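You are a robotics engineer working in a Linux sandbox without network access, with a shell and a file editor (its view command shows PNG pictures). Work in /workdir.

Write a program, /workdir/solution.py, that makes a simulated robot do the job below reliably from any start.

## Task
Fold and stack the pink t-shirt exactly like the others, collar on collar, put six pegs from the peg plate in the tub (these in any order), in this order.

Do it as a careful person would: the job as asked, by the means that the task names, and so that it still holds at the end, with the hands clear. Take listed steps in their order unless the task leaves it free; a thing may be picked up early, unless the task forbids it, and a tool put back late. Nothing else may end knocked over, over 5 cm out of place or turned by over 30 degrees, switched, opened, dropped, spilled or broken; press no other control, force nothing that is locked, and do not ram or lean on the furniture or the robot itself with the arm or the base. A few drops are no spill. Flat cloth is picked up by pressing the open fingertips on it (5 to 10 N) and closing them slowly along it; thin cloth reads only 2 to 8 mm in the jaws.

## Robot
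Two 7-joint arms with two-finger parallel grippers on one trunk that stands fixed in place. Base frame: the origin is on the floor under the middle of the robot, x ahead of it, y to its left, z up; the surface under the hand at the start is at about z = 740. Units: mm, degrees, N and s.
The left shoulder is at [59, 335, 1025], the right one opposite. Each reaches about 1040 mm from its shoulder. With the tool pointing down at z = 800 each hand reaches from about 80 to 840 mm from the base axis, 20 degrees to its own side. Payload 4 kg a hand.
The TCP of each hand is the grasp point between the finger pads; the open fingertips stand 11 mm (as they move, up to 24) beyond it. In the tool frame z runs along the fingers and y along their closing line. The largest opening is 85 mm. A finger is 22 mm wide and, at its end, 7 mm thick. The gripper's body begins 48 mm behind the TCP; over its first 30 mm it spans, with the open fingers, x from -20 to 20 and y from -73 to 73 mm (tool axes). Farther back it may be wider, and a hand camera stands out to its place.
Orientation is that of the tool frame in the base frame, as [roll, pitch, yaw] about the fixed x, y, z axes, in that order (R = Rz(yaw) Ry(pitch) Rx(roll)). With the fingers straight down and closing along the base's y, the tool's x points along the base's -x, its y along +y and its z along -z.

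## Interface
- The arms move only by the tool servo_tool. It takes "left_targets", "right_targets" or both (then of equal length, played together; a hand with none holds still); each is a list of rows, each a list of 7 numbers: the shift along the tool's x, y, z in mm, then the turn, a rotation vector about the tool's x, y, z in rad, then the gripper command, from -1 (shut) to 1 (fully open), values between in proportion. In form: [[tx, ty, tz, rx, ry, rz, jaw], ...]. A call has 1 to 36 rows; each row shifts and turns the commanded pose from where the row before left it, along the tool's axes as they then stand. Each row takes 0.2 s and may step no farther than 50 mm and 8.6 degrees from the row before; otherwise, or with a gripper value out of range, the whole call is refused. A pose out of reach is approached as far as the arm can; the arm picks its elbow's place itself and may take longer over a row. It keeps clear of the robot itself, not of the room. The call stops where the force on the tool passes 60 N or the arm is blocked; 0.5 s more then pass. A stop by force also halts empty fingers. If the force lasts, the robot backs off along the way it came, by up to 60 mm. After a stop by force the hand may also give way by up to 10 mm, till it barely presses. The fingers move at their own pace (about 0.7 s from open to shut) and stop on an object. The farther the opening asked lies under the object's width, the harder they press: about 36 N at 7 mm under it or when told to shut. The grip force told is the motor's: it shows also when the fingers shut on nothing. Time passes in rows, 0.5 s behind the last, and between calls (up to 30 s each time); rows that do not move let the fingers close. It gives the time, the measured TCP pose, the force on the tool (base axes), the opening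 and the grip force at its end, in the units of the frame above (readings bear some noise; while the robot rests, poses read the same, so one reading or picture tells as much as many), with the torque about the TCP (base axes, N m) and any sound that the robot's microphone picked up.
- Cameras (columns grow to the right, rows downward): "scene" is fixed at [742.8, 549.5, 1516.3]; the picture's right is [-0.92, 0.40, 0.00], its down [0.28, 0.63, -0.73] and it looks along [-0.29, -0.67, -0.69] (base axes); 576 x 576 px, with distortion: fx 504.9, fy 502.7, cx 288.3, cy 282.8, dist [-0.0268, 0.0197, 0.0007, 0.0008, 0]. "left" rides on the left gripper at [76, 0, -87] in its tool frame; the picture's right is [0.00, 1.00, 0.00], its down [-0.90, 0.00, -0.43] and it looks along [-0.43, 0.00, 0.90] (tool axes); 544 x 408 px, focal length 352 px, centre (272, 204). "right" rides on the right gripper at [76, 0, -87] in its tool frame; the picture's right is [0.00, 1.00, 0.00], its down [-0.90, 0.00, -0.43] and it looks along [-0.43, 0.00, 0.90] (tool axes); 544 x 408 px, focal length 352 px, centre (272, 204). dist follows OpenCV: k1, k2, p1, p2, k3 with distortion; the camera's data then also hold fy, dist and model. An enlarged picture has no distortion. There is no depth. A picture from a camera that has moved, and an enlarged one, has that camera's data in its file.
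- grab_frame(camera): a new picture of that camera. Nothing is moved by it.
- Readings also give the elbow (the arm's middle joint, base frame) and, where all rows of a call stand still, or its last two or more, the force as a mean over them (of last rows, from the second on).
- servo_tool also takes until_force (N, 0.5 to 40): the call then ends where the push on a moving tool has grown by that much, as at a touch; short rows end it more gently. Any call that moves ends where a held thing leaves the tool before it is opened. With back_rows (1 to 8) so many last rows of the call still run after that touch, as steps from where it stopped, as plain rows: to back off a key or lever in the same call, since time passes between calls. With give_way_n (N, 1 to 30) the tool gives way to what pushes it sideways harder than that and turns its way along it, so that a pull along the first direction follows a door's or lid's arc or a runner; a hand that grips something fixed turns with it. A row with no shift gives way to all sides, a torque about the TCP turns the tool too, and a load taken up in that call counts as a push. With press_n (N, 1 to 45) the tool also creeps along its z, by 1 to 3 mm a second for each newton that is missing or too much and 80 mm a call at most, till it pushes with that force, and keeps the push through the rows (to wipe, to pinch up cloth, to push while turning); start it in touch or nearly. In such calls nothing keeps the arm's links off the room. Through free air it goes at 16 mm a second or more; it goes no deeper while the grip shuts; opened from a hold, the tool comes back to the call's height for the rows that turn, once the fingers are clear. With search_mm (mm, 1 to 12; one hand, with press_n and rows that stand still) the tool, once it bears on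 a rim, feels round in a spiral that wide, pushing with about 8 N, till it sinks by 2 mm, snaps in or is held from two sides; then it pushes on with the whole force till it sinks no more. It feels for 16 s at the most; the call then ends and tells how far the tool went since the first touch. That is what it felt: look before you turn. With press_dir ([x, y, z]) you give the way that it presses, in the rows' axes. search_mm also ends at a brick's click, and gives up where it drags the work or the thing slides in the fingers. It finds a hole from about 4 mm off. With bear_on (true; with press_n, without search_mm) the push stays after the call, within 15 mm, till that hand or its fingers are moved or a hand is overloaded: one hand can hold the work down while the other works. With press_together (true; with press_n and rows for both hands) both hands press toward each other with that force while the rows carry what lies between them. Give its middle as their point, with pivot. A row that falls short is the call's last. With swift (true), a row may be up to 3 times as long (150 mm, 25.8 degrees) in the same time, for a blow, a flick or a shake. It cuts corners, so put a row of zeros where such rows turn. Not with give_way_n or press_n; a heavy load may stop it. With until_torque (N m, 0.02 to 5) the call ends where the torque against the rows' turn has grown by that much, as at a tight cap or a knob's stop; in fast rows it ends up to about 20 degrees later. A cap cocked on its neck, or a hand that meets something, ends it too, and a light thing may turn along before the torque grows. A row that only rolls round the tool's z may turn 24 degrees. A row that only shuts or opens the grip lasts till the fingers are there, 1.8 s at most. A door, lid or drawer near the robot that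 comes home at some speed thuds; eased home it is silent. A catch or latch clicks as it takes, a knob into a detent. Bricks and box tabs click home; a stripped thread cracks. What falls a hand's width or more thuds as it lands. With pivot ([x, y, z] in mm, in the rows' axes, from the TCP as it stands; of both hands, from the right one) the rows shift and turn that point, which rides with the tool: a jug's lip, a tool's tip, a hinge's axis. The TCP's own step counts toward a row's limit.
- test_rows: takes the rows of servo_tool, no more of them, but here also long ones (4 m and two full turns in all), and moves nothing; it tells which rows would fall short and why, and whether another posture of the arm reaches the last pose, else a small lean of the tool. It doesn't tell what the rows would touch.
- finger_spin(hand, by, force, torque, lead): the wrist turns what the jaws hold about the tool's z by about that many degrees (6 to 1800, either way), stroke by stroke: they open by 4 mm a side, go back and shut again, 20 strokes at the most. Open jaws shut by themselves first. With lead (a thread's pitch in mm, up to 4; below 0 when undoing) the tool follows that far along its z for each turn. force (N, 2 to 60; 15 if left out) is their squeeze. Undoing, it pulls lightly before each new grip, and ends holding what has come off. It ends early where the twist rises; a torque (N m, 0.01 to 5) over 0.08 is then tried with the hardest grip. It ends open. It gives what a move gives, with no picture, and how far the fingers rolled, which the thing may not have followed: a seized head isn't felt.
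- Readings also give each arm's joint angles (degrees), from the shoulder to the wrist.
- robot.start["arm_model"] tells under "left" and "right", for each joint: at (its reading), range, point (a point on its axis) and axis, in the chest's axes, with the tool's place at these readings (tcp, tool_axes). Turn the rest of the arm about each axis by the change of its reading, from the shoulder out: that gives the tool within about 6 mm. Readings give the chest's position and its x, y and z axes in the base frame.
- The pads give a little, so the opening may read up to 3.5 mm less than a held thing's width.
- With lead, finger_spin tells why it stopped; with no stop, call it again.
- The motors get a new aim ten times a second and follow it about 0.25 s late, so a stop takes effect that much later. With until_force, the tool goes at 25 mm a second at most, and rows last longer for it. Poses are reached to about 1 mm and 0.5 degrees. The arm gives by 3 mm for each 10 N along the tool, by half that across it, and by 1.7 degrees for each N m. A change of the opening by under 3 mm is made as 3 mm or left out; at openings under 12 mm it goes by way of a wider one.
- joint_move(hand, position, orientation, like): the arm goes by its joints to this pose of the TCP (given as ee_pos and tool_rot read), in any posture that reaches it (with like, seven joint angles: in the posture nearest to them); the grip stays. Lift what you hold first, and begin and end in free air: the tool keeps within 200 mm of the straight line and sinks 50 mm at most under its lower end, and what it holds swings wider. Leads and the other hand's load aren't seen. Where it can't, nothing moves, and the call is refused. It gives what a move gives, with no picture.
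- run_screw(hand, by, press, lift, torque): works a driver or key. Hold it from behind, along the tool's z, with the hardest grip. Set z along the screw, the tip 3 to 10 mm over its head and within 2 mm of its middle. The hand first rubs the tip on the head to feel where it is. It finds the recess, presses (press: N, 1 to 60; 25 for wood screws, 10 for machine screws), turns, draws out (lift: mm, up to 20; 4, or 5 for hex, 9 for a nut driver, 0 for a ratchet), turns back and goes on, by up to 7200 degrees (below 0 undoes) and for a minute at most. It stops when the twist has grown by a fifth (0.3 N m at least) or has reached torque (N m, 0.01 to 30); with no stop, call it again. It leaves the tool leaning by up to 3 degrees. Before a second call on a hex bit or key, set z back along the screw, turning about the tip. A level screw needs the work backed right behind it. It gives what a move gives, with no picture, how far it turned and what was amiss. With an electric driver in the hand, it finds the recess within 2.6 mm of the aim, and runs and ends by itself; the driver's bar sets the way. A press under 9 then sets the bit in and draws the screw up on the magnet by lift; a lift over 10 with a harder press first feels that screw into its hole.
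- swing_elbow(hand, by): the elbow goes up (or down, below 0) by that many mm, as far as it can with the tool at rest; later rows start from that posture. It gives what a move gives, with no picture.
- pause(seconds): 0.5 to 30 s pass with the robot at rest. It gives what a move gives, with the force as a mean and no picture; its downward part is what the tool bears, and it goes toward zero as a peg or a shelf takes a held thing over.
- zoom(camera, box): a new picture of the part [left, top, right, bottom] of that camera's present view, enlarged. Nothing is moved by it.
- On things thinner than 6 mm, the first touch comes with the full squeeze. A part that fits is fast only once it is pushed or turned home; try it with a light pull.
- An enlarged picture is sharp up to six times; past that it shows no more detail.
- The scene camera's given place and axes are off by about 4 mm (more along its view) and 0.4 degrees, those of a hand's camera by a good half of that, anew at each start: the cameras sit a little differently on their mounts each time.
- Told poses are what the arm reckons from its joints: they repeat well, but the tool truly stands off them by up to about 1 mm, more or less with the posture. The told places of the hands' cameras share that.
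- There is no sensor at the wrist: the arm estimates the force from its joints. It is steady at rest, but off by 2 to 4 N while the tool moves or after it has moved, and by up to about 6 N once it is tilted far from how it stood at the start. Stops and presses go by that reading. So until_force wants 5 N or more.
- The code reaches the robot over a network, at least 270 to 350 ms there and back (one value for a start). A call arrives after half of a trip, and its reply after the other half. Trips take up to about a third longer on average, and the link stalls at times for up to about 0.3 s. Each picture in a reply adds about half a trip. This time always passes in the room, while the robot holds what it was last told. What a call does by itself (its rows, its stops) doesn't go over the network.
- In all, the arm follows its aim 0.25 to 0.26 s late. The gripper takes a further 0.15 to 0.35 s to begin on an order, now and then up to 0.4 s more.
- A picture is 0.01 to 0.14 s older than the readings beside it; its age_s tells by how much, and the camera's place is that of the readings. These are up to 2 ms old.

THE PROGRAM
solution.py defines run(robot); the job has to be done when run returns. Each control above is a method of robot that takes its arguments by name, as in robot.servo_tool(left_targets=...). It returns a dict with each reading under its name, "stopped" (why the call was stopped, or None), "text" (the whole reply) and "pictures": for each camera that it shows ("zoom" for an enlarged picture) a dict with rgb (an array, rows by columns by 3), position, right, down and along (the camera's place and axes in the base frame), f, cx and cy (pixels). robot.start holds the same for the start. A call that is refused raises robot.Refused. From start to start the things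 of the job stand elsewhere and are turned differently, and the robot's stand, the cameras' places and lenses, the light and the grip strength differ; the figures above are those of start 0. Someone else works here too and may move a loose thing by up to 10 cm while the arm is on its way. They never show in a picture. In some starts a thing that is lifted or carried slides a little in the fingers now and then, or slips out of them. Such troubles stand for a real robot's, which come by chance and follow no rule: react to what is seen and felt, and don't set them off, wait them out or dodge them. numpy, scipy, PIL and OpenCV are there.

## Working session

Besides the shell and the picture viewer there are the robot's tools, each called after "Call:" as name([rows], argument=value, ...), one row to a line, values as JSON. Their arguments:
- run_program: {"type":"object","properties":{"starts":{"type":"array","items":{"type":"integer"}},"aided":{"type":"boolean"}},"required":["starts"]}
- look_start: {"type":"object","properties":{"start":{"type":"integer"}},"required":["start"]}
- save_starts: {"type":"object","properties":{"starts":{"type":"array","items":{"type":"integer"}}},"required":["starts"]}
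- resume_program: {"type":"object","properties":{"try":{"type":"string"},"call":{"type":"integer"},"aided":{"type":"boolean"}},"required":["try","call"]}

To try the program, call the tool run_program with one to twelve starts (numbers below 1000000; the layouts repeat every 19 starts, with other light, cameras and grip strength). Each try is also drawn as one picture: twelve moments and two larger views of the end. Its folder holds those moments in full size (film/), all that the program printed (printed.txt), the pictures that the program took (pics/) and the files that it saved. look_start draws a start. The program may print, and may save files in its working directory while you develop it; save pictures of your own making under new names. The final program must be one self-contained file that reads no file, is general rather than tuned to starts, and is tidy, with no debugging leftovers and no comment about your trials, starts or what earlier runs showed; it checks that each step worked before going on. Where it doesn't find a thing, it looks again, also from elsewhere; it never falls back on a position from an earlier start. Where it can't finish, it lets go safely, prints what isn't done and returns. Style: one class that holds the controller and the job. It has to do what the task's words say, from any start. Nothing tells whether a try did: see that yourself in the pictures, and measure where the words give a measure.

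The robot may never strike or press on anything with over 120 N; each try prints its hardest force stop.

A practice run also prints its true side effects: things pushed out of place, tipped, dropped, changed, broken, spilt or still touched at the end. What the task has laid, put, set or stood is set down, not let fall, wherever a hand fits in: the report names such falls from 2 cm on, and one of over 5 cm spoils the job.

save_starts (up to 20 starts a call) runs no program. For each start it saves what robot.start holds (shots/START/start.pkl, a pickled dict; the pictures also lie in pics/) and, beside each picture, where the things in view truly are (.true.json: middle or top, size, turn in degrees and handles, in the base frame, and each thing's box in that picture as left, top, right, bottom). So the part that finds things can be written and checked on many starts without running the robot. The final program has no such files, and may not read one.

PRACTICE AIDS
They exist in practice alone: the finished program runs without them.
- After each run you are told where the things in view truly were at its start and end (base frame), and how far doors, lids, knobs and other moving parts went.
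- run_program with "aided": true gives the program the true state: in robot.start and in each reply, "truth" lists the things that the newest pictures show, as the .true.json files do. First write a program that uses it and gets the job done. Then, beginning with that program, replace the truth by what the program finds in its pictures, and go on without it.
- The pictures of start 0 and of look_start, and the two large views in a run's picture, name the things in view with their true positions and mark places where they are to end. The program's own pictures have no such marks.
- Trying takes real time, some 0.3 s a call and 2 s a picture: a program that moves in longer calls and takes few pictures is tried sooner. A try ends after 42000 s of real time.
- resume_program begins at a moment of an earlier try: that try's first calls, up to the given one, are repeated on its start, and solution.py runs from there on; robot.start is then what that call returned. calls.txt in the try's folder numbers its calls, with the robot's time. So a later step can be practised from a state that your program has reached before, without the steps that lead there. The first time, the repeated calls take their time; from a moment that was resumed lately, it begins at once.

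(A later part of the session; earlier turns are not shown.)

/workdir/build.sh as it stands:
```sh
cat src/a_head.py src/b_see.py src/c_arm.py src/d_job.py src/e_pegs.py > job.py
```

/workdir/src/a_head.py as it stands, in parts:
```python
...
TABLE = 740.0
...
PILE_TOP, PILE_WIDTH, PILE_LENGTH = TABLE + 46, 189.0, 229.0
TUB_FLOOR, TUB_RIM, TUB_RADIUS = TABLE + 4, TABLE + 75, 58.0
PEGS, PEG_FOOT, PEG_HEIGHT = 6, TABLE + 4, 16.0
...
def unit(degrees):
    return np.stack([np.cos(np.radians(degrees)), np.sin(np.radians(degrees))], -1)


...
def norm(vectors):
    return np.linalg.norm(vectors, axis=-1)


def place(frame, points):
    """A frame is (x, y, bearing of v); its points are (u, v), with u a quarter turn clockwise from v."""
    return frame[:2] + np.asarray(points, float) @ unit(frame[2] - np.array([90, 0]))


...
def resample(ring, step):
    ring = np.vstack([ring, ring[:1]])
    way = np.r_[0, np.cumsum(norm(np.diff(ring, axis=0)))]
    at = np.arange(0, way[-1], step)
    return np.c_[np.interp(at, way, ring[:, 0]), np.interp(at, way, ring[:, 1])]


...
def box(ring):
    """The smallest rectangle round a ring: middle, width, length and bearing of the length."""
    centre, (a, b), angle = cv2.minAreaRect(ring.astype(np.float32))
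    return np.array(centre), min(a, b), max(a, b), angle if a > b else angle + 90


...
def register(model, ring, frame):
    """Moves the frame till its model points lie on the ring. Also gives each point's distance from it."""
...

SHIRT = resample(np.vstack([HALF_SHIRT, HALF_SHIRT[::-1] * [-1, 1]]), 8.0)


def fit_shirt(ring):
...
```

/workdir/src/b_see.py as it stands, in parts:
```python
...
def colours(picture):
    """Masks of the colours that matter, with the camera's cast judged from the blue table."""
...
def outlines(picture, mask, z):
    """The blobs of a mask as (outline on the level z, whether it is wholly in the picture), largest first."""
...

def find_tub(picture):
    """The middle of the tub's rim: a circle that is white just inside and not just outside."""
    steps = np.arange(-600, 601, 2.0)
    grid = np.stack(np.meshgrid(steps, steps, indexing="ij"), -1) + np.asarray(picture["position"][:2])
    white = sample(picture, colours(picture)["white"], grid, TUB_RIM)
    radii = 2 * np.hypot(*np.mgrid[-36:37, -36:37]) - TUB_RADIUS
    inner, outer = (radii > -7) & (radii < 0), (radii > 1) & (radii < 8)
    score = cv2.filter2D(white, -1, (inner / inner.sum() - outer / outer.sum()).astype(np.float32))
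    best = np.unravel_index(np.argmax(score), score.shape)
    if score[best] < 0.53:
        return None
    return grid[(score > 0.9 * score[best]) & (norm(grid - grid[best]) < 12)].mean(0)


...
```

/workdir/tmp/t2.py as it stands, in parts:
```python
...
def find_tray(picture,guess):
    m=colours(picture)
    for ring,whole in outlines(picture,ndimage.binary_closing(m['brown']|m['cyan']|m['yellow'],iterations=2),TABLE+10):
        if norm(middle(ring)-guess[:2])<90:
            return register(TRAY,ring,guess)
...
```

```bash
cd /workdir; cat src/e_pegs.py; cat devjob.py; cat fake.py; cat mm.py; head -22 runs/014_start18/log.txt | cut -c1-220 | tail -12; cat runs/014_start18/printed.txt | tail -20
```

```text
    # ------------------------------------------------------------ pegs

    def see_tub(self, guess):
        for _ in range(3):
            if guess is None:
                guess = self.search(find_tub, "the tub")
            point = np.r_[guess, TUB_RIM]
            picture = self.view(self.best_hand(point), point, 520)
            guess = find_tub(picture)
            if guess is not None:
                return guess, picture
            self.views.clear()
        raise Mishap("the tub was not found")

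    def loose_pegs(self, picture, tub):
        return [peg for peg in find_pegs(picture) if TUB_RADIUS + 8 < norm(peg[:2] - tub) < 520]

    def peg_pose(self, hand, peg, height, opening):
        out = outward(hand, peg)
        az = out + wrap(peg[2] - out, 180)
        return self.pose(hand, np.r_[peg[:2], PEG_FOOT + height], az, opening, rather=az)

    def take_peg(self, hand, peg, tub):
        """Hovers over the peg till it lies still under the fingers, then grips it across its middle."""
        for _ in range(4):
            hover = self.peg_pose(hand, peg, 125, 31)
            self.move({hand: [shifted(self.aim[hand], (0, 0, max(0, hover[2] - self.aim[hand][2]))), hover]}, 100)
            seen = self.loose_pegs(self.picture(hand), tub)
            if not seen:
                raise Mishap("a peg is not where it was")
            nearest = min(seen, key=lambda other: norm(other[:2] - peg[:2]))
            peg, off = nearest, norm(nearest[:2] - peg[:2])
            if off < 14:
                break
        grip = self.peg_pose(hand, peg, 4, 31)
        self.log("peg", peg, off)
        self.move({hand: shifted(grip, (0, 0, 26))})
        if not self.move({hand: grip}, 12, until_force=10) and self.tip(hand)[2] > PEG_FOOT + 10:
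            self.move({hand: shifted(grip, (0, 0, 120))})
            raise Mishap("the fingers landed on something beside a peg")
        self.move({hand: shifted(self.aim[hand], opening=11)})
        self.move({hand: shifted(self.aim[hand], (0, 0, 125))}, 35)
        if self.now[hand + "_opening"] < 7:
            raise Mishap("a peg was missed")
        self.holding = {hand}

    def put_peg(self, hand, tub, count):
        """Lowers the held peg into the tub, where pegs lie in crossed layers of two. Gives the tub's place."""
        layer, side = divmod(min(count, PEGS - 1), 2)
        width, tilt = self.now[hand + "_opening"], self.aim[hand][4:6] @ unit(self.aim[hand][3])
        az = outward(hand, tub) + (35 if layer % 2 else -35)
        for _ in range(4):
            self.move({hand: self.pose(hand, np.r_[tub, TUB_RIM + 80], az, lean=tilt * unit(az))})
            seen = find_tub(self.picture(hand))
            if seen is None:
                self.move({hand: self.pose(hand, np.r_[tub - 30 * unit(az), TUB_RIM + 260], az)})
                seen = find_tub(self.picture(hand))
            if seen is None:
                raise Mishap("the tub is not where it was")
            tub, off = seen, norm(seen - tub)
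            if off < 20:
                break
        spot = tub + (20 * side - 10) * unit(az + 90)
        height = max(TUB_FLOOR + layer * PEG_HEIGHT + 5, TUB_RIM - 58)
        down = self.pose(hand, np.r_[spot, height], az, lean=tilt * unit(az))
        self.log("tub", tub, off, "layer", layer)
        self.move({hand: [shifted(down, (0, 0, TUB_RIM + 20 - height)), shifted(down, (0, 0, 28))]}, 35)
        self.move({hand: down}, 10, until_force=6)
        self.holding = set()
        opened = shifted(self.aim[hand], opening=width + 7)
        self.move({hand: [opened, opened, (shifted(opened, (0, 0, 25)), 12), shifted(opened, (0, 0, 130))]})
        return tub

    def do_pegs(self):
        tub, picture = self.see_tub(None)
        pegs = self.search(lambda picture: self.loose_pegs(picture, tub) or None, "the peg plate")
        row = np.mean(pegs, 0)[:2]
        count = 0
        for _ in range(PEGS + 1):
            hand = self.best_hand(np.r_[row, PEG_FOOT], np.r_[tub, TUB_FLOOR])
            pegs = self.loose_pegs(self.view(hand, np.r_[row, PEG_FOOT], 520), tub)
            self.log("pegs", len(pegs), hand)
            if not pegs:
                break
            row = np.mean(pegs, 0)[:2]
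            for peg in sorted(pegs, key=lambda peg: (peg[:2] - row) @ unit(pegs[0][2] + 90)):
                try:
                    self.take_peg(hand, peg, tub)
                    tub = self.put_peg(hand, tub, count)
                    count += 1
                except Mishap as mishap:
                    self.log("MISHAP", mishap)
                    self.holding = set()
                    break
        self.see_tub(tub)

    # ------------------------------------------------------------ the job

    def run(self):
        self.survey()
        for name, step in (("the pink shirt", self.do_shirt), ("the pegs", self.do_pegs)):
            try:
                step()
            except Mishap as mishap:
                print(f"Not done: {name} ({mishap})")
                self.let_go({hand: np.zeros(2) for hand in HANDS})


def run(robot):
    Job(robot).run()
import os,re,time,pickle,traceback,sys,numpy as np,cv2
from job import *
import job
K0=dict(span=400,sk=21,sz=12,slean=0,scomb=0,sop=40,hturn=90,hk=0,hv=0,hz=12,hlean=0,hop=40,fu=28,fc=35,fv=45,fcomb=25,
 tdepth=15,top=50,tbias=0,tend=22,tpath=[(200,274,0),(200,209,0),(150,144,18),(60,64,36),(0,14,45)],tcomb=25,trel=35,pgrip=0)
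class Spy:
    def __init__(s,robot,d): s.r=robot; s.d=d; s.Refused=robot.Refused; s.start=robot.start
    def __getattr__(s,n):
        def call(**k):
            try: r=getattr(s.r,n)(**k)
            except s.Refused as e: s.d.log('REFUSED',n,str(e)[:200]); raise
            s.d.after(n,k,r); return r
        return call
def stage():
    f=sys._getframe(); names=[]
    while f:
        if f.f_code.co_filename.endswith('job.py') and 'devjob' not in f.f_code.co_filename: names.append(f.f_code.co_name)
        f=f.f_back
    return [n for n in names[::-1] if n not in('run','do_shirt','move','picture','view_patch','view','<listcomp>','<dictcomp>')]
class Dev(Job):
    def __init__(s,robot,K=None):
        s.t0=time.time(); s.f=open('log.txt','a'); s.start=int(re.search(r'start(\d+)',os.getcwd()).group(1)); s.np=0; s.nc=0; s.K=dict(K0,**(K or {})); s.truth={}; s.raw=robot
        Job.__init__(s,Spy(robot,s))
    def log(s,*a):
        def fm(x):
            if isinstance(x,dict): return '{'+' '.join(k[0]+fm(v) for k,v in x.items())+'}'
            if isinstance(x,(list,tuple,np.ndarray)): return '['+' '.join(map(fm,x))+']'
            if isinstance(x,(float,np.floating)): return f'{x:.2f}' if abs(x)<1.5 else f'{x:.0f}'
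            return str(x)
        print('>',*map(fm,a),file=s.f,flush=True)
    def after(s,n,k,l):
        s.nc+=1; st=stage(); i=lambda v:' '.join(str(int(round(x))) for x in v)
        for t in l.get('truth') or []: s.truth[t['name']]=t
        if n in('grab_frame','zoom'):
            p=next(iter(l['pictures'].values())); name=f'p{s.np:02d}_{st[0] if st else "dev"}'; s.np+=1
            pickle.dump({'pic':p,'truth':l.get('truth'),'plan':s.plan,'pile':s.pile,'frame':s.frame,'stage':st},open(name+'.pkl','wb'))
            t=s.truth.get('pink t-shirt'); print(f'{s.nc:3d} PIC',name,('C '+', '.join(i(c) for c in t['own_corners']+[t['neck'],t['centre']])+f" top{t['top_z']:.0f} open{t['lies_open']}") if t and 'peg' not in name else '',file=s.f,flush=True); return
        msg=[(l['stopped'] or '')[:100]]+[k[:12]+':'+str(v)[:140] for k,v in l.items() if 'out of reach' in k or 'sound' in k]
        hs=[h for h in HANDS if h+'_targets' in k or k.get('hand')==h] or HANDS
        print(f"{s.nc:3d} {time.time()-s.t0:4.0f} t{l['time_s']:5.1f} {n[:2]} {'.'.join(x[:9] for x in st):20}",*(f"|{h[0]} {i(l[h+'_ee_pos'])} F {i(l[h+'_contact_force'])} o{l[h+'_opening']:.1f} J {i(l[h+'_joint angles'][::2])}" for h in hs),*msg,file=s.f,flush=True)
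    def peek(s,X,half=170):
        from vis import project
        p=s.raw.start['pictures']['scene']; c=project(p,np.array(X,float)); r=half*p['f']/norm(np.array(X)-p['position'])
        if np.isfinite(c).all():
            c=np.clip(c,r,575-r); s.robot.zoom(camera='scene',box=[int(v) for v in (c[0]-r,c[1]-r,c[0]+r,c[1]+r)])
    def move(s,routes,*a,**k):
        r=Job.move(s,routes,*a,**k); st=stage()
        if st==['stack'] and s.holding and norm(s.tip(next(iter(routes)))[:2]-s.pile[:2])<200: 
            t=s.tip(next(iter(routes))); s.peek(np.r_[(t[:2]+s.pile[:2])/2,(t[2]+790)/2],200)
        return r
def guard(fn,K=lambda start:{},cls=Dev):
    def run(robot):
        d=cls(robot); d.K.update(K(d.start)); d.log('K',{})
        print(K(d.start),file=d.f)
        try: fn(d)
        except Exception: print(traceback.format_exc(),file=d.f,flush=True); print('EXC')
    return run
# dry run against canned pictures of a survey run: catches exceptions, shows plans and routes
import sys,os,pickle,glob,numpy as np,cv2
sys.path.insert(0,'/workdir')
from scipy.spatial.transform import Rotation as Ro
from job import *
from dev import OFF
class Fake:
    class Refused(Exception): pass
    def __init__(s,start):
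        s.start=pickle.load(open(f'/workdir/shots/{start%19}/start.pkl','rb')); s.st={k:v for k,v in s.start.items() if k!='pictures'}; s.st['stopped']=None; s.off=np.array(OFF[start%19]); s.k=0
        r=glob.glob(f'/workdir/runs/0[01][09]_start{start%19}')[0]; s.P={os.path.basename(f)[1:-4]:pickle.load(open(f,'rb'))['pic'] for f in glob.glob(r+'/p*.pkl')}
        s.cloth=[pickle.load(open(f,'rb'))['pic'] for f in sorted(glob.glob('/workdir/runs/008_start19/p0[0-6]*.pkl'))+['/workdir/runs/008_start171/p06f.pkl']*9]
    def servo_tool(s,**k):
        for h in HANDS:
            rows=k.get(h+'_targets')
            if not rows: continue
            assert len(rows)<=36
            R=Ro.from_euler('xyz',s.st[h+'_tool_rot'],degrees=True); p=np.array(s.st[h+'_ee_pos'],float); m=3 if k.get('swift') else 1; n=len(rows)
            for r in rows:
                assert np.isfinite(r).all() and np.linalg.norm(r[:3])<=50*m and np.degrees(np.linalg.norm(r[3:6]))<=8.6*m,r
                p=p+R.apply(r[:3]); R=R*Ro.from_rotvec(r[3:6]); z=R.apply([0,0,1]); d=norm(p-310*z-SHOULDER[h])
                if not 250<d<730: s.bad=max(getattr(s,'bad',0),abs(d-490)-240); print('  STRAIN',h,p.round(),round(d),__import__('devjob').stage())
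            s.st[h+'_ee_pos']=list(p); s.st[h+'_tool_rot']=list(R.as_euler('xyz',degrees=True)); s.st[h+'_opening']=max(8,42.5*(r[6]+1))
        s.st['time_s']+=.2*n+.8; return dict(s.st)
    def joint_move(s,hand,position,orientation,like):
        s.st[hand+'_ee_pos']=position; s.st[hand+'_tool_rot']=orientation; s.st[hand+'_joint angles']=like; s.st['time_s']+=7; return dict(s.st)
    def zoom(s,camera,box): return dict(s.st,pictures={'zoom':s.P['02s']})
    def pause(s,seconds): return dict(s.st)
    def grab_frame(s,camera):
        import devjob; st=devjob.stage(); d=sys._getframe(1).f_locals['s'].d
        if 'see_shirt' in st or st==['stack']:
            p=dict(s.cloth[s.k]); s.k+=1; p['position']=np.array(p['position'])+np.r_[d.plan[:2]-[720,-335],0]
        elif 'see_pile' in st: p=s.P['04pile'] if 'sweep' not in st else s.P['03s']
        elif st[0]=='draw_out_heap': p=s.P['00s' if s.off[1]>=100 else '01s']
        elif st[0]=='survey': p=s.P[('00s' if camera=='left' else '01s') if d.plan is None else '05patch']
        else: p=s.P['06pegs']
        return dict(s.st,pictures={camera:p})
if __name__=='__main__':
    import solution
    for st in map(int,sys.argv[1:]):
        os.makedirs(f'/tmp/fake_start{st}',exist_ok=True); os.chdir(f'/tmp/fake_start{st}'); os.system('rm -f *'); f=Fake(st); solution.run(f); print(st,round(f.st['time_s']))
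# mm.py RUN patterns res [starts]  -> tmp/v.png ; ortho in plan frame (pile frame for pictures aimed at the pile); scene zooms raw
import sys,glob,os,re,fnmatch
from vis import *
import job
def fortho(p,frame,u0,u1,v0,v1,res,z):
    g=np.stack(np.meshgrid(np.arange(u1,u0,-res),np.arange(v0,v1,res)),-1)
    X=np.dstack([job.place(frame,g),np.full(g.shape[:2],z)])
    uv=np.nan_to_num(project(p,X),nan=-99).astype(np.float32)-0.5
    return cv2.remap(p['rgb'],uv[...,0],uv[...,1],cv2.INTER_CUBIC)[:,:,::-1].copy()
def tile(f,res,B=(-270,270,-50,490)):
    d=pickle.load(open(f,'rb')); p=d['pic']; H=int(np.ceil((B[3]-B[2])/res))
    if p['rgb'].shape[:2]!=(408,544) or p['f']>420:
        return cv2.resize(p['rgb'][:,:,::-1],(H,H),interpolation=cv2.INTER_AREA)
    c=np.array(p['position'])+np.array(p['along'])*(760-p['position'][2])/p['along'][2]
    if d['pile'] is not None and np.hypot(*(c[:2]-d['pile'][:2]))<170:
        fr=d['pile']+[0,0,180]; r=340/H; im=fortho(p,fr,-170,170,-170,170-1e-6,r,797)
        cv2.rectangle(im,(int((170-94.5)/r),int((170-114.5)/r)),(int((170+94.5)/r),int((170+114.5)/r)),(0,255,0),1); return im
    return fortho(p,d['plan'],*B,res,746)
if __name__=='__main__':
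    run,pat,res=sys.argv[1],sys.argv[2].split(','),float(sys.argv[3]); rows=[]
    only=[int(a) for a in sys.argv[4:]]; per=int(os.environ.get('PER',1)); B=eval(os.environ.get('B','(-270,270,-50,490)'))
    for r in sorted(glob.glob(f'runs/{run}_start*'),key=lambda r:int(r.split('start')[1])):
        s=int(r.split('start')[1]); ims=[]
        if only and s not in only: continue
        for q in pat:
            q,_,ix=q.partition(':'); fs=sorted(glob.glob(f'{r}/p*{q}*.pkl'))
            if ix: fs=fs[int(ix):][:1] if abs(int(ix))<=len(fs) else []
            for f in fs:
                im=tile(f,res,B); cv2.putText(im,f'{s} '+os.path.basename(f)[1:-4][:12],(2,12),0,.4,(0,255,255),1); ims.append(im)
        if ims: H=min(i.shape[0] for i in ims); rows.append(np.hstack([i[:H] for i in ims]))
    W=max(r.shape[1] for r in rows); H=max(r.shape[0] for r in rows); rows=[np.pad(r,((0,H-r.shape[0]),(0,W-r.shape[1]),(0,0))) for r in rows]
    while len(rows)%per: rows.append(0*rows[0])
    cv2.imwrite('tmp/v.png',np.vstack([np.hstack(rows[i:i+per]) for i in range(0,len(rows),per)]))
  9 PIC p03_survey C 921 62 741, 851 40 741, 777 130 741, 912 -23 741, 757 49 745, 844 43 772 top851 open0.21
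 10   56 t 34.2 se survey.alone         |l 431 260 1152 F 2 2 1 o85.2 J -20 -31 1 -11 |r 468 -316 1307 F 0 -1 -1 o85.2 J -33 -36 2 -3 
 11 PIC p04_survey C 921 62 741, 851 40 741, 777 130 741, 912 -23 741, 757 49 745, 844 43 772 top851 open0.21
 12   64 t 38.9 se alone                |l 431 260 1152 F 2 2 0 o85.2 J -20 -31 1 -11 |r 378 -649 1115 F 0 0 0 o85.2 J -63 -3 -22 65 
 13 PIC p05_dev C 921 62 741, 851 40 741, 777 130 741, 912 -23 741, 757 49 745, 844 43 772 top851 open0.21
> now tray [451 -645 9] 0 [[5 -5] 1.00] [[-5 8] -2]
> seen [450 -644 9]
> TRIAL [0 135] [0 1] 15 20 strain 0.00
 14   68 t 41.9 se                      |r 609 -620 831 F 2 -2 4 o19.6 J -28 -17 23 116 
 15 PIC p06_dev C 921 62 741, 851 40 741, 777 130 741, 912 -23 741, 757 49 745, 844 43 772 top851 open0.21
 16   76 t 46.4 se                      |r 591 -623 768 F 0 -2 1 o19.6 J -30 -16 23 114 
 17 PIC p07_dev C 921 62 741, 851 40 741, 777 130 741, 912 -23 741, 757 49 745, 844 43 772 top851 open0.21
EXC
```

View /workdir/runs/014_start18/film.png

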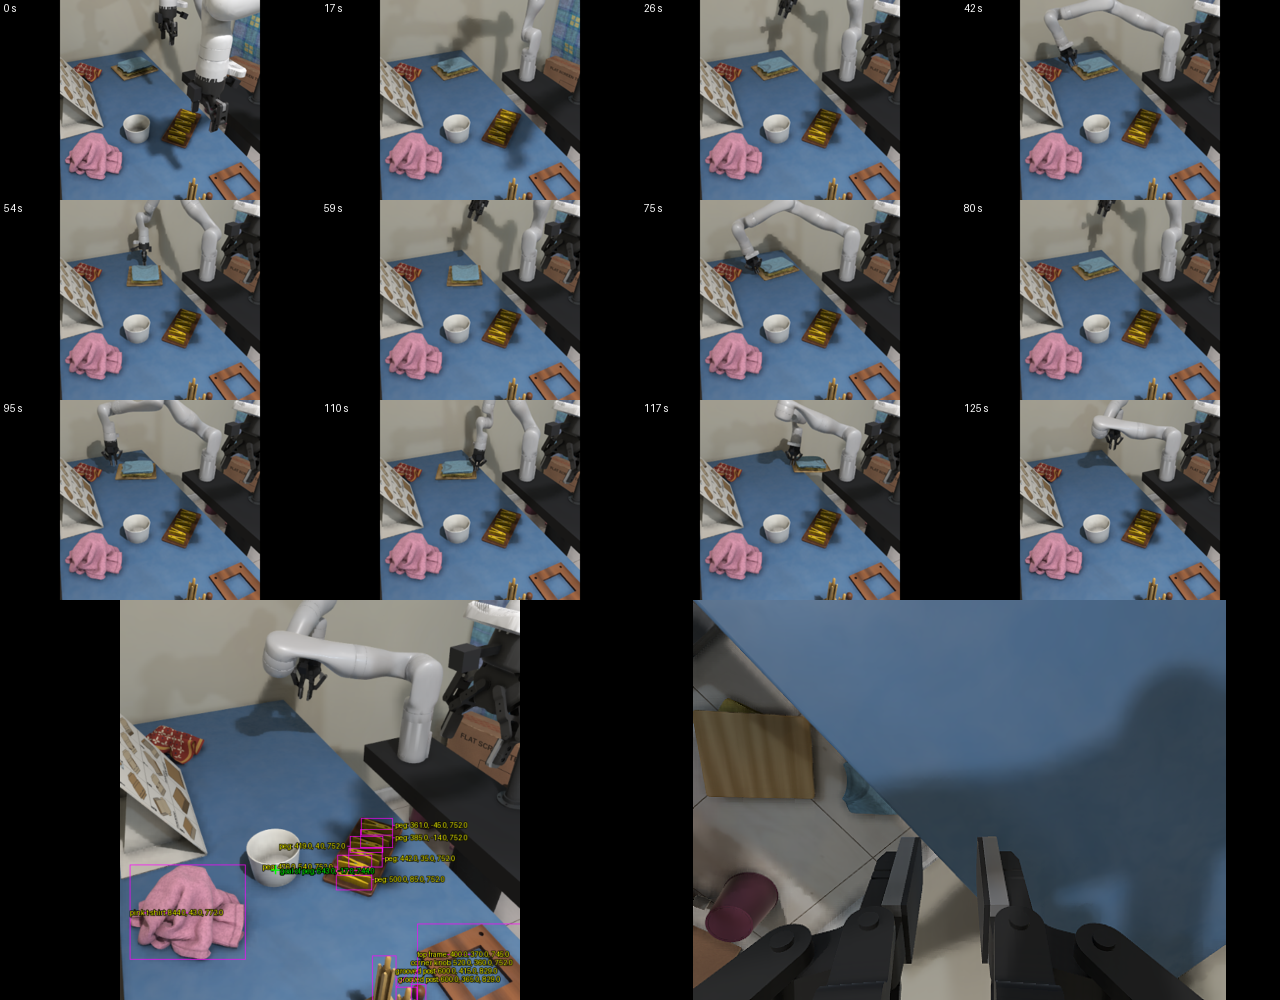

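```bash
cd /workdir
PER=4 python3 mm.py 013 'see_shirt:2' 1.7; grep -h "fit" runs/013_start*/log.txt
```

```text
> fit [-4 -11 -2] 6
> fit [-8 -15 -4] 4
> fit [-7 -10 -2] 8
> fit [-12 12 -0.01] 5
> fit [3 0.52 0.05] 6
> fit [-0.38 -7 -2] 7
> fit [-10 -0.16 -0.43] 6
> fit [-8 -11 -3] 10
> fit [-11 -5 -0.79] 8
> fit [-8 -4 -0.89] 4
```

View /workdir/tmp/v.png

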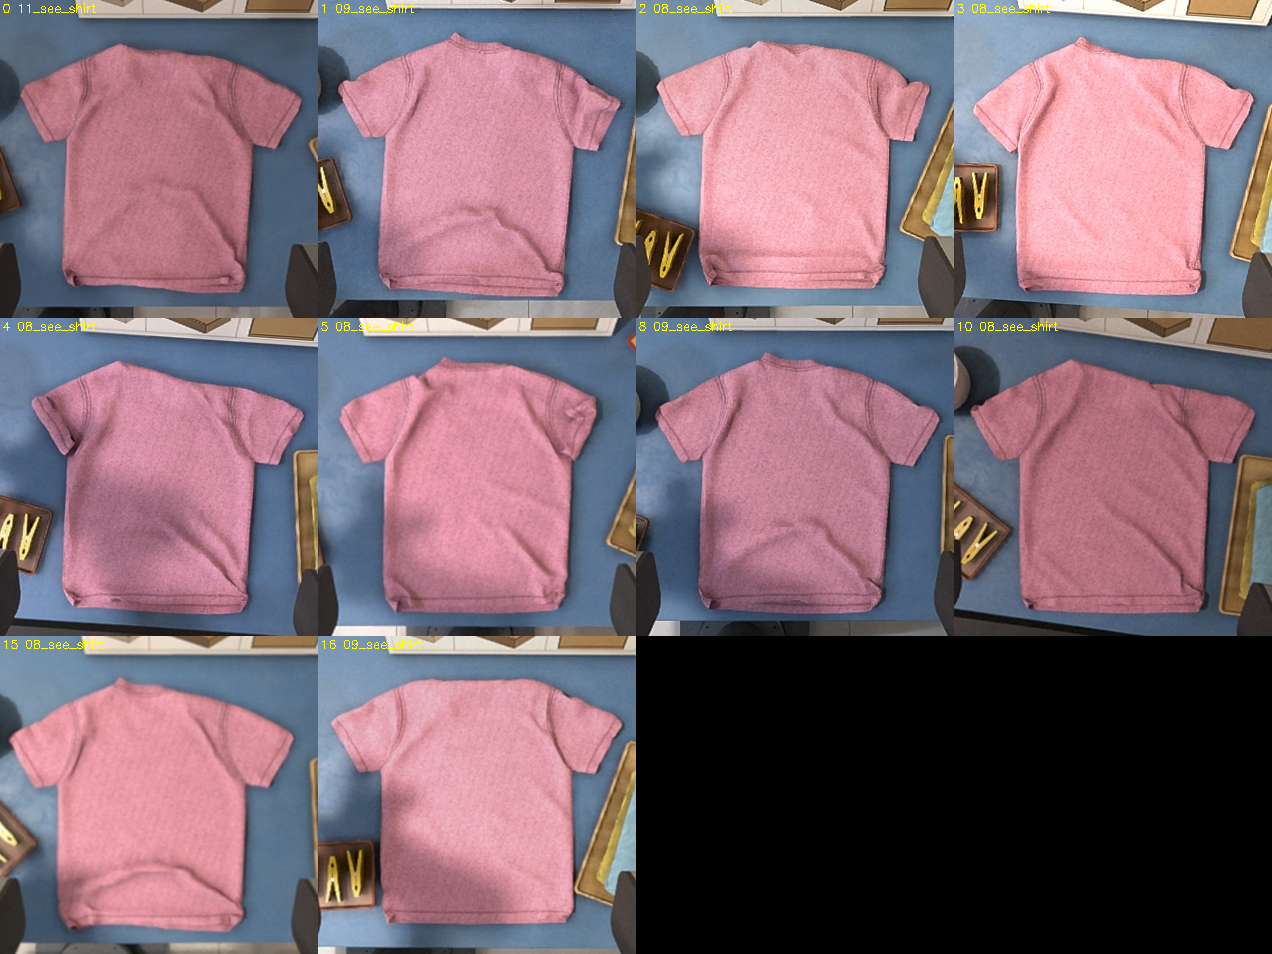

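```bash
cd /workdir; cat tmp/sol013.py; ls runs/013_start1 | tr '\n' ' '; B='(-250,250,-30,470)' PER=2 python3 mm.py 013 'fold_side,fold_in_half' 3.1 0 1 2 3 4 5 8 10 15 16
```

```text
import sys
sys.path.insert(0,'/workdir')
from devjob import *
S=[dict(),dict(scomb=35,sk=50),dict(slean=45,sz=18,sop=28,sk=10)]
H=[dict(),dict(hlean=35,hz=16,hop=28)]
F=[dict(),dict(fc=0)]
OVER=[(260,260,0),(255,190,0),(190,172,0),(100,105,.5),(40,52,.9),(0,14,1)]
PLAIN=[(200,274,0),(200,209,0),(150,144,.4),(60,64,.8),(0,14,1)]
P=lambda p,t:[(a,b,c*t) for a,b,c in p]
T=[dict(),dict(tpath=P(OVER,0),tcomb=0),dict(tpath=P(OVER,45)),dict(tpath=P(PLAIN,0),tcomb=0,tdepth=8,top=40),dict(tpath=P(OVER,45),tdepth=8,top=40,tcomb=0)]
V={0:(0,0,0,0),1:(1,1,1,2),2:(2,0,0,1),3:(2,1,1,4),4:(1,0,1,1),5:(0,1,0,3),6:(2,0,0,2),8:(1,0,0,0),10:(2,1,1,3),11:(1,1,0,4),15:(0,0,1,2),16:(2,1,0,0)}
def K(s):
    a,b,c,e=V[s%19]; return {**S[a],**H[b],**F[c],**T[e]}
def go(d):
    d.survey(); d.log('plan',d.plan,d.folder,'pile',d.pile); d.do_shirt(); d.peek(np.r_[d.pile[:2],790])
run=guard(go,K)
calls.txt film film.png log.txt p00_survey.pkl p01_survey.pkl p02_survey.pkl p03_survey.pkl p04_survey.pkl p05_survey.pkl p06_draw_out_heap.pkl p07_see_shirt.pkl p08_see_shirt.pkl p09_see_shirt.pkl p10_fold_side.pkl p11_fold_side.pkl p12_fold_side.pkl p13_fold_side.pkl p14_fold_in_half.pkl p15_stack.pkl p16_stack.pkl p17_stack.pkl pics printed.txt solution.py 
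```

View /workdir/tmp/v.png

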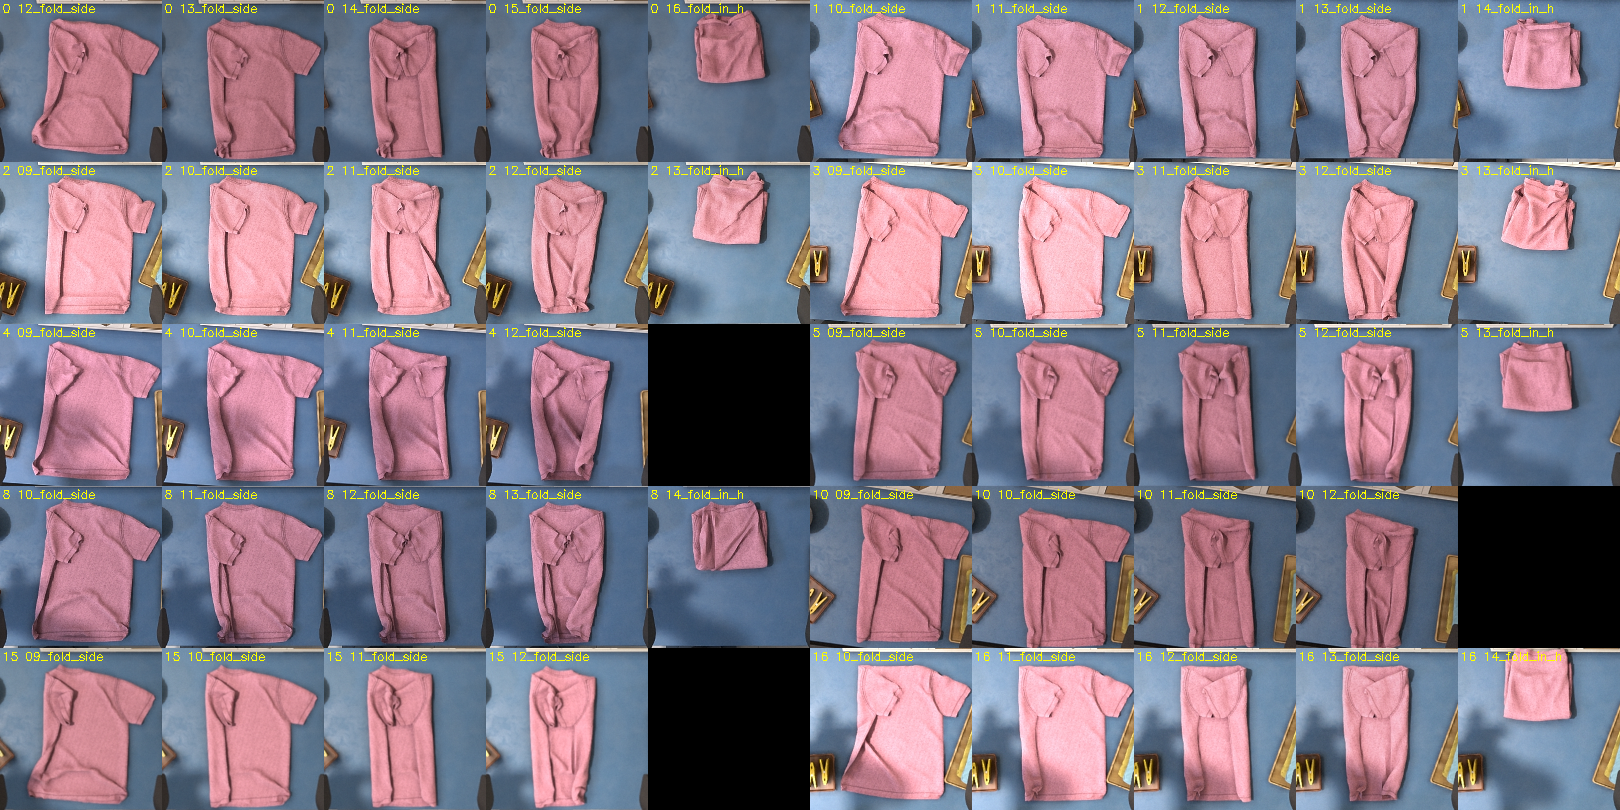

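```bash
cd /workdir; cp -r src tmp/src013; python3 - <<'E'
import re
def sub(f,a,b,n=1):
    s=open(f).read(); assert s.count(a)>=1,(f,a); open(f,'w').write(s.replace(a,b,n))
sub('src/a_head.py','TUB_FLOOR,','TRAY_HALF = np.array([112.5, 135.0])\nTUB_FLOOR,')
f='src/b_see.py' if 'def place' in open('src/b_see.py').read() else 'src/a_head.py'
sub(f,'''    return frame[:2] + np.asarray(points, float) @ unit(frame[2] - np.array([90, 0]))
''','''    points = np.asarray(points, float)
    return frame[..., :2] + points[..., :1] * unit(frame[..., 2] - 90) + points[..., 1:] * unit(frame[..., 2])
''')
sub(f,'''HALF_SHIRT[::-1] * [-1, 1]]), 8.0)
''','''HALF_SHIRT[::-1] * [-1, 1]]), 8.0)
TRAY = resample(np.array([(-1, -1), (1, -1), (1, 1), (-1, 1)]) * TRAY_HALF, 6.0)
''')
sub('src/b_see.py','def find_tub(','''def find_tray(picture, guess):
    """The frame of the tray that bears the pile, turned about as the guess is."""
    masks = colours(picture)
    for ring, whole in outlines(picture, ndimage.binary_closing(masks["brown"] | masks["cyan"] | masks["yellow"], iterations=2), TABLE + 10):
        centre, _, length, _ = box(ring)
        if norm(centre - guess[:2]) < 130 and length > 230:
            frame, misfit = register(TRAY, ring, np.r_[centre, guess[2]])
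            if np.median(misfit) < 5:
                return frame
    return None


def find_tub(''')
E
grep -n "def \|^class" src/*.py | awk -F: '{print $1}' | uniq -c; grep -n "def touch_pose\|def fold_side\|def draw_out_heap\|def survey" src/*.py; cat build.sh; grep -h "half\|packet" runs/013_start*/log.txt | grep "^>"; grep -h "stack.pinch" runs/013_start*/log.txt | awk 'NR%2==0' | cut -c1-120
```

```text
     15 src/a_head.py
      9 src/b_see.py
     26 src/c_arm.py
     23 src/d_job.py
      8 src/e_pegs.py
src/d_job.py:3:    def survey(self):
src/d_job.py:62:    def touch_pose(self, hand, spot, inward, turn, opening, level, slack):
src/d_job.py:141:    def draw_out_heap(self):
src/d_job.py:209:    def fold_side(self, side, line):
cat src/a_head.py src/b_see.py src/c_arm.py src/d_job.py src/e_pegs.py > job.py
> half {l[68 423] r[-44 419]} 12 draw 0
> packet [[633 -316] 212 219 5] in frame [-107 -13] [113 213]
> half {l[61 420] r[-57 416]} -0.85 draw 0
> packet [[549 -341] 220 242 90] in frame [-127 10] [117 229]
> half {l[72 424] r[-54 416]} 2 draw 0
> half {l[62 422] r[-46 424]} -0.82 draw 0
> packet [[625 -226] 211 224 180] in frame [-107 -27] [106 198]
> half {l[60 413] r[-48 413]} -1.48 draw 0
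> packet [[592 -315] 218 233 173] in frame [-113 -9] [109 221]
> half {l[53 421] r[-64 413]} -8 draw 0
> packet [[618 -303] 210 225 175] in frame [-111 3] [105 225]
> half {l[61 415] r[-55 417]} 4 draw 0
> packet [[617 -11] 220 221 92] in frame [-102 6] [128 222]
> half {l[58 420] r[-54 419]} -2 draw 0
> packet [[617 -175] 212 233 92] in frame [-119 2] [115 218]
 76 2594 t210.4 se stack.pinch          |r 543 -322 769 F 1 0 13 o6.2 J -10 -17 20 77 
 74 2469 t213.8 se stack.pinch          |r 460 -341 768 F 1 -1 14 o6.8 J -28 -40 50 42 
 72 2454 t200.1 se stack.pinch          |r 532 -224 770 F 1 0 15 o6.5 J 14 3 -4 80 
 71 2518 t200.8 se stack.pinch          |r 496 -299 769 F 2 -1 16 o5.9 J -27 -48 54 32 
 71 2604 t211.0 se stack.pinch          |r 518 -297 768 F 1 -1 12 o4.8 J -6 -16 19 67 
 74 2618 t212.4 se stack.pinch          |r 519 -16 768 F 3 1 8 o4.4 J 22 -23 25 39 
 72 2351 t203.4 se stack.pinch          |r 530 -178 769 F 2 -1 14 o7.9 J -5 -38 42 40 
```

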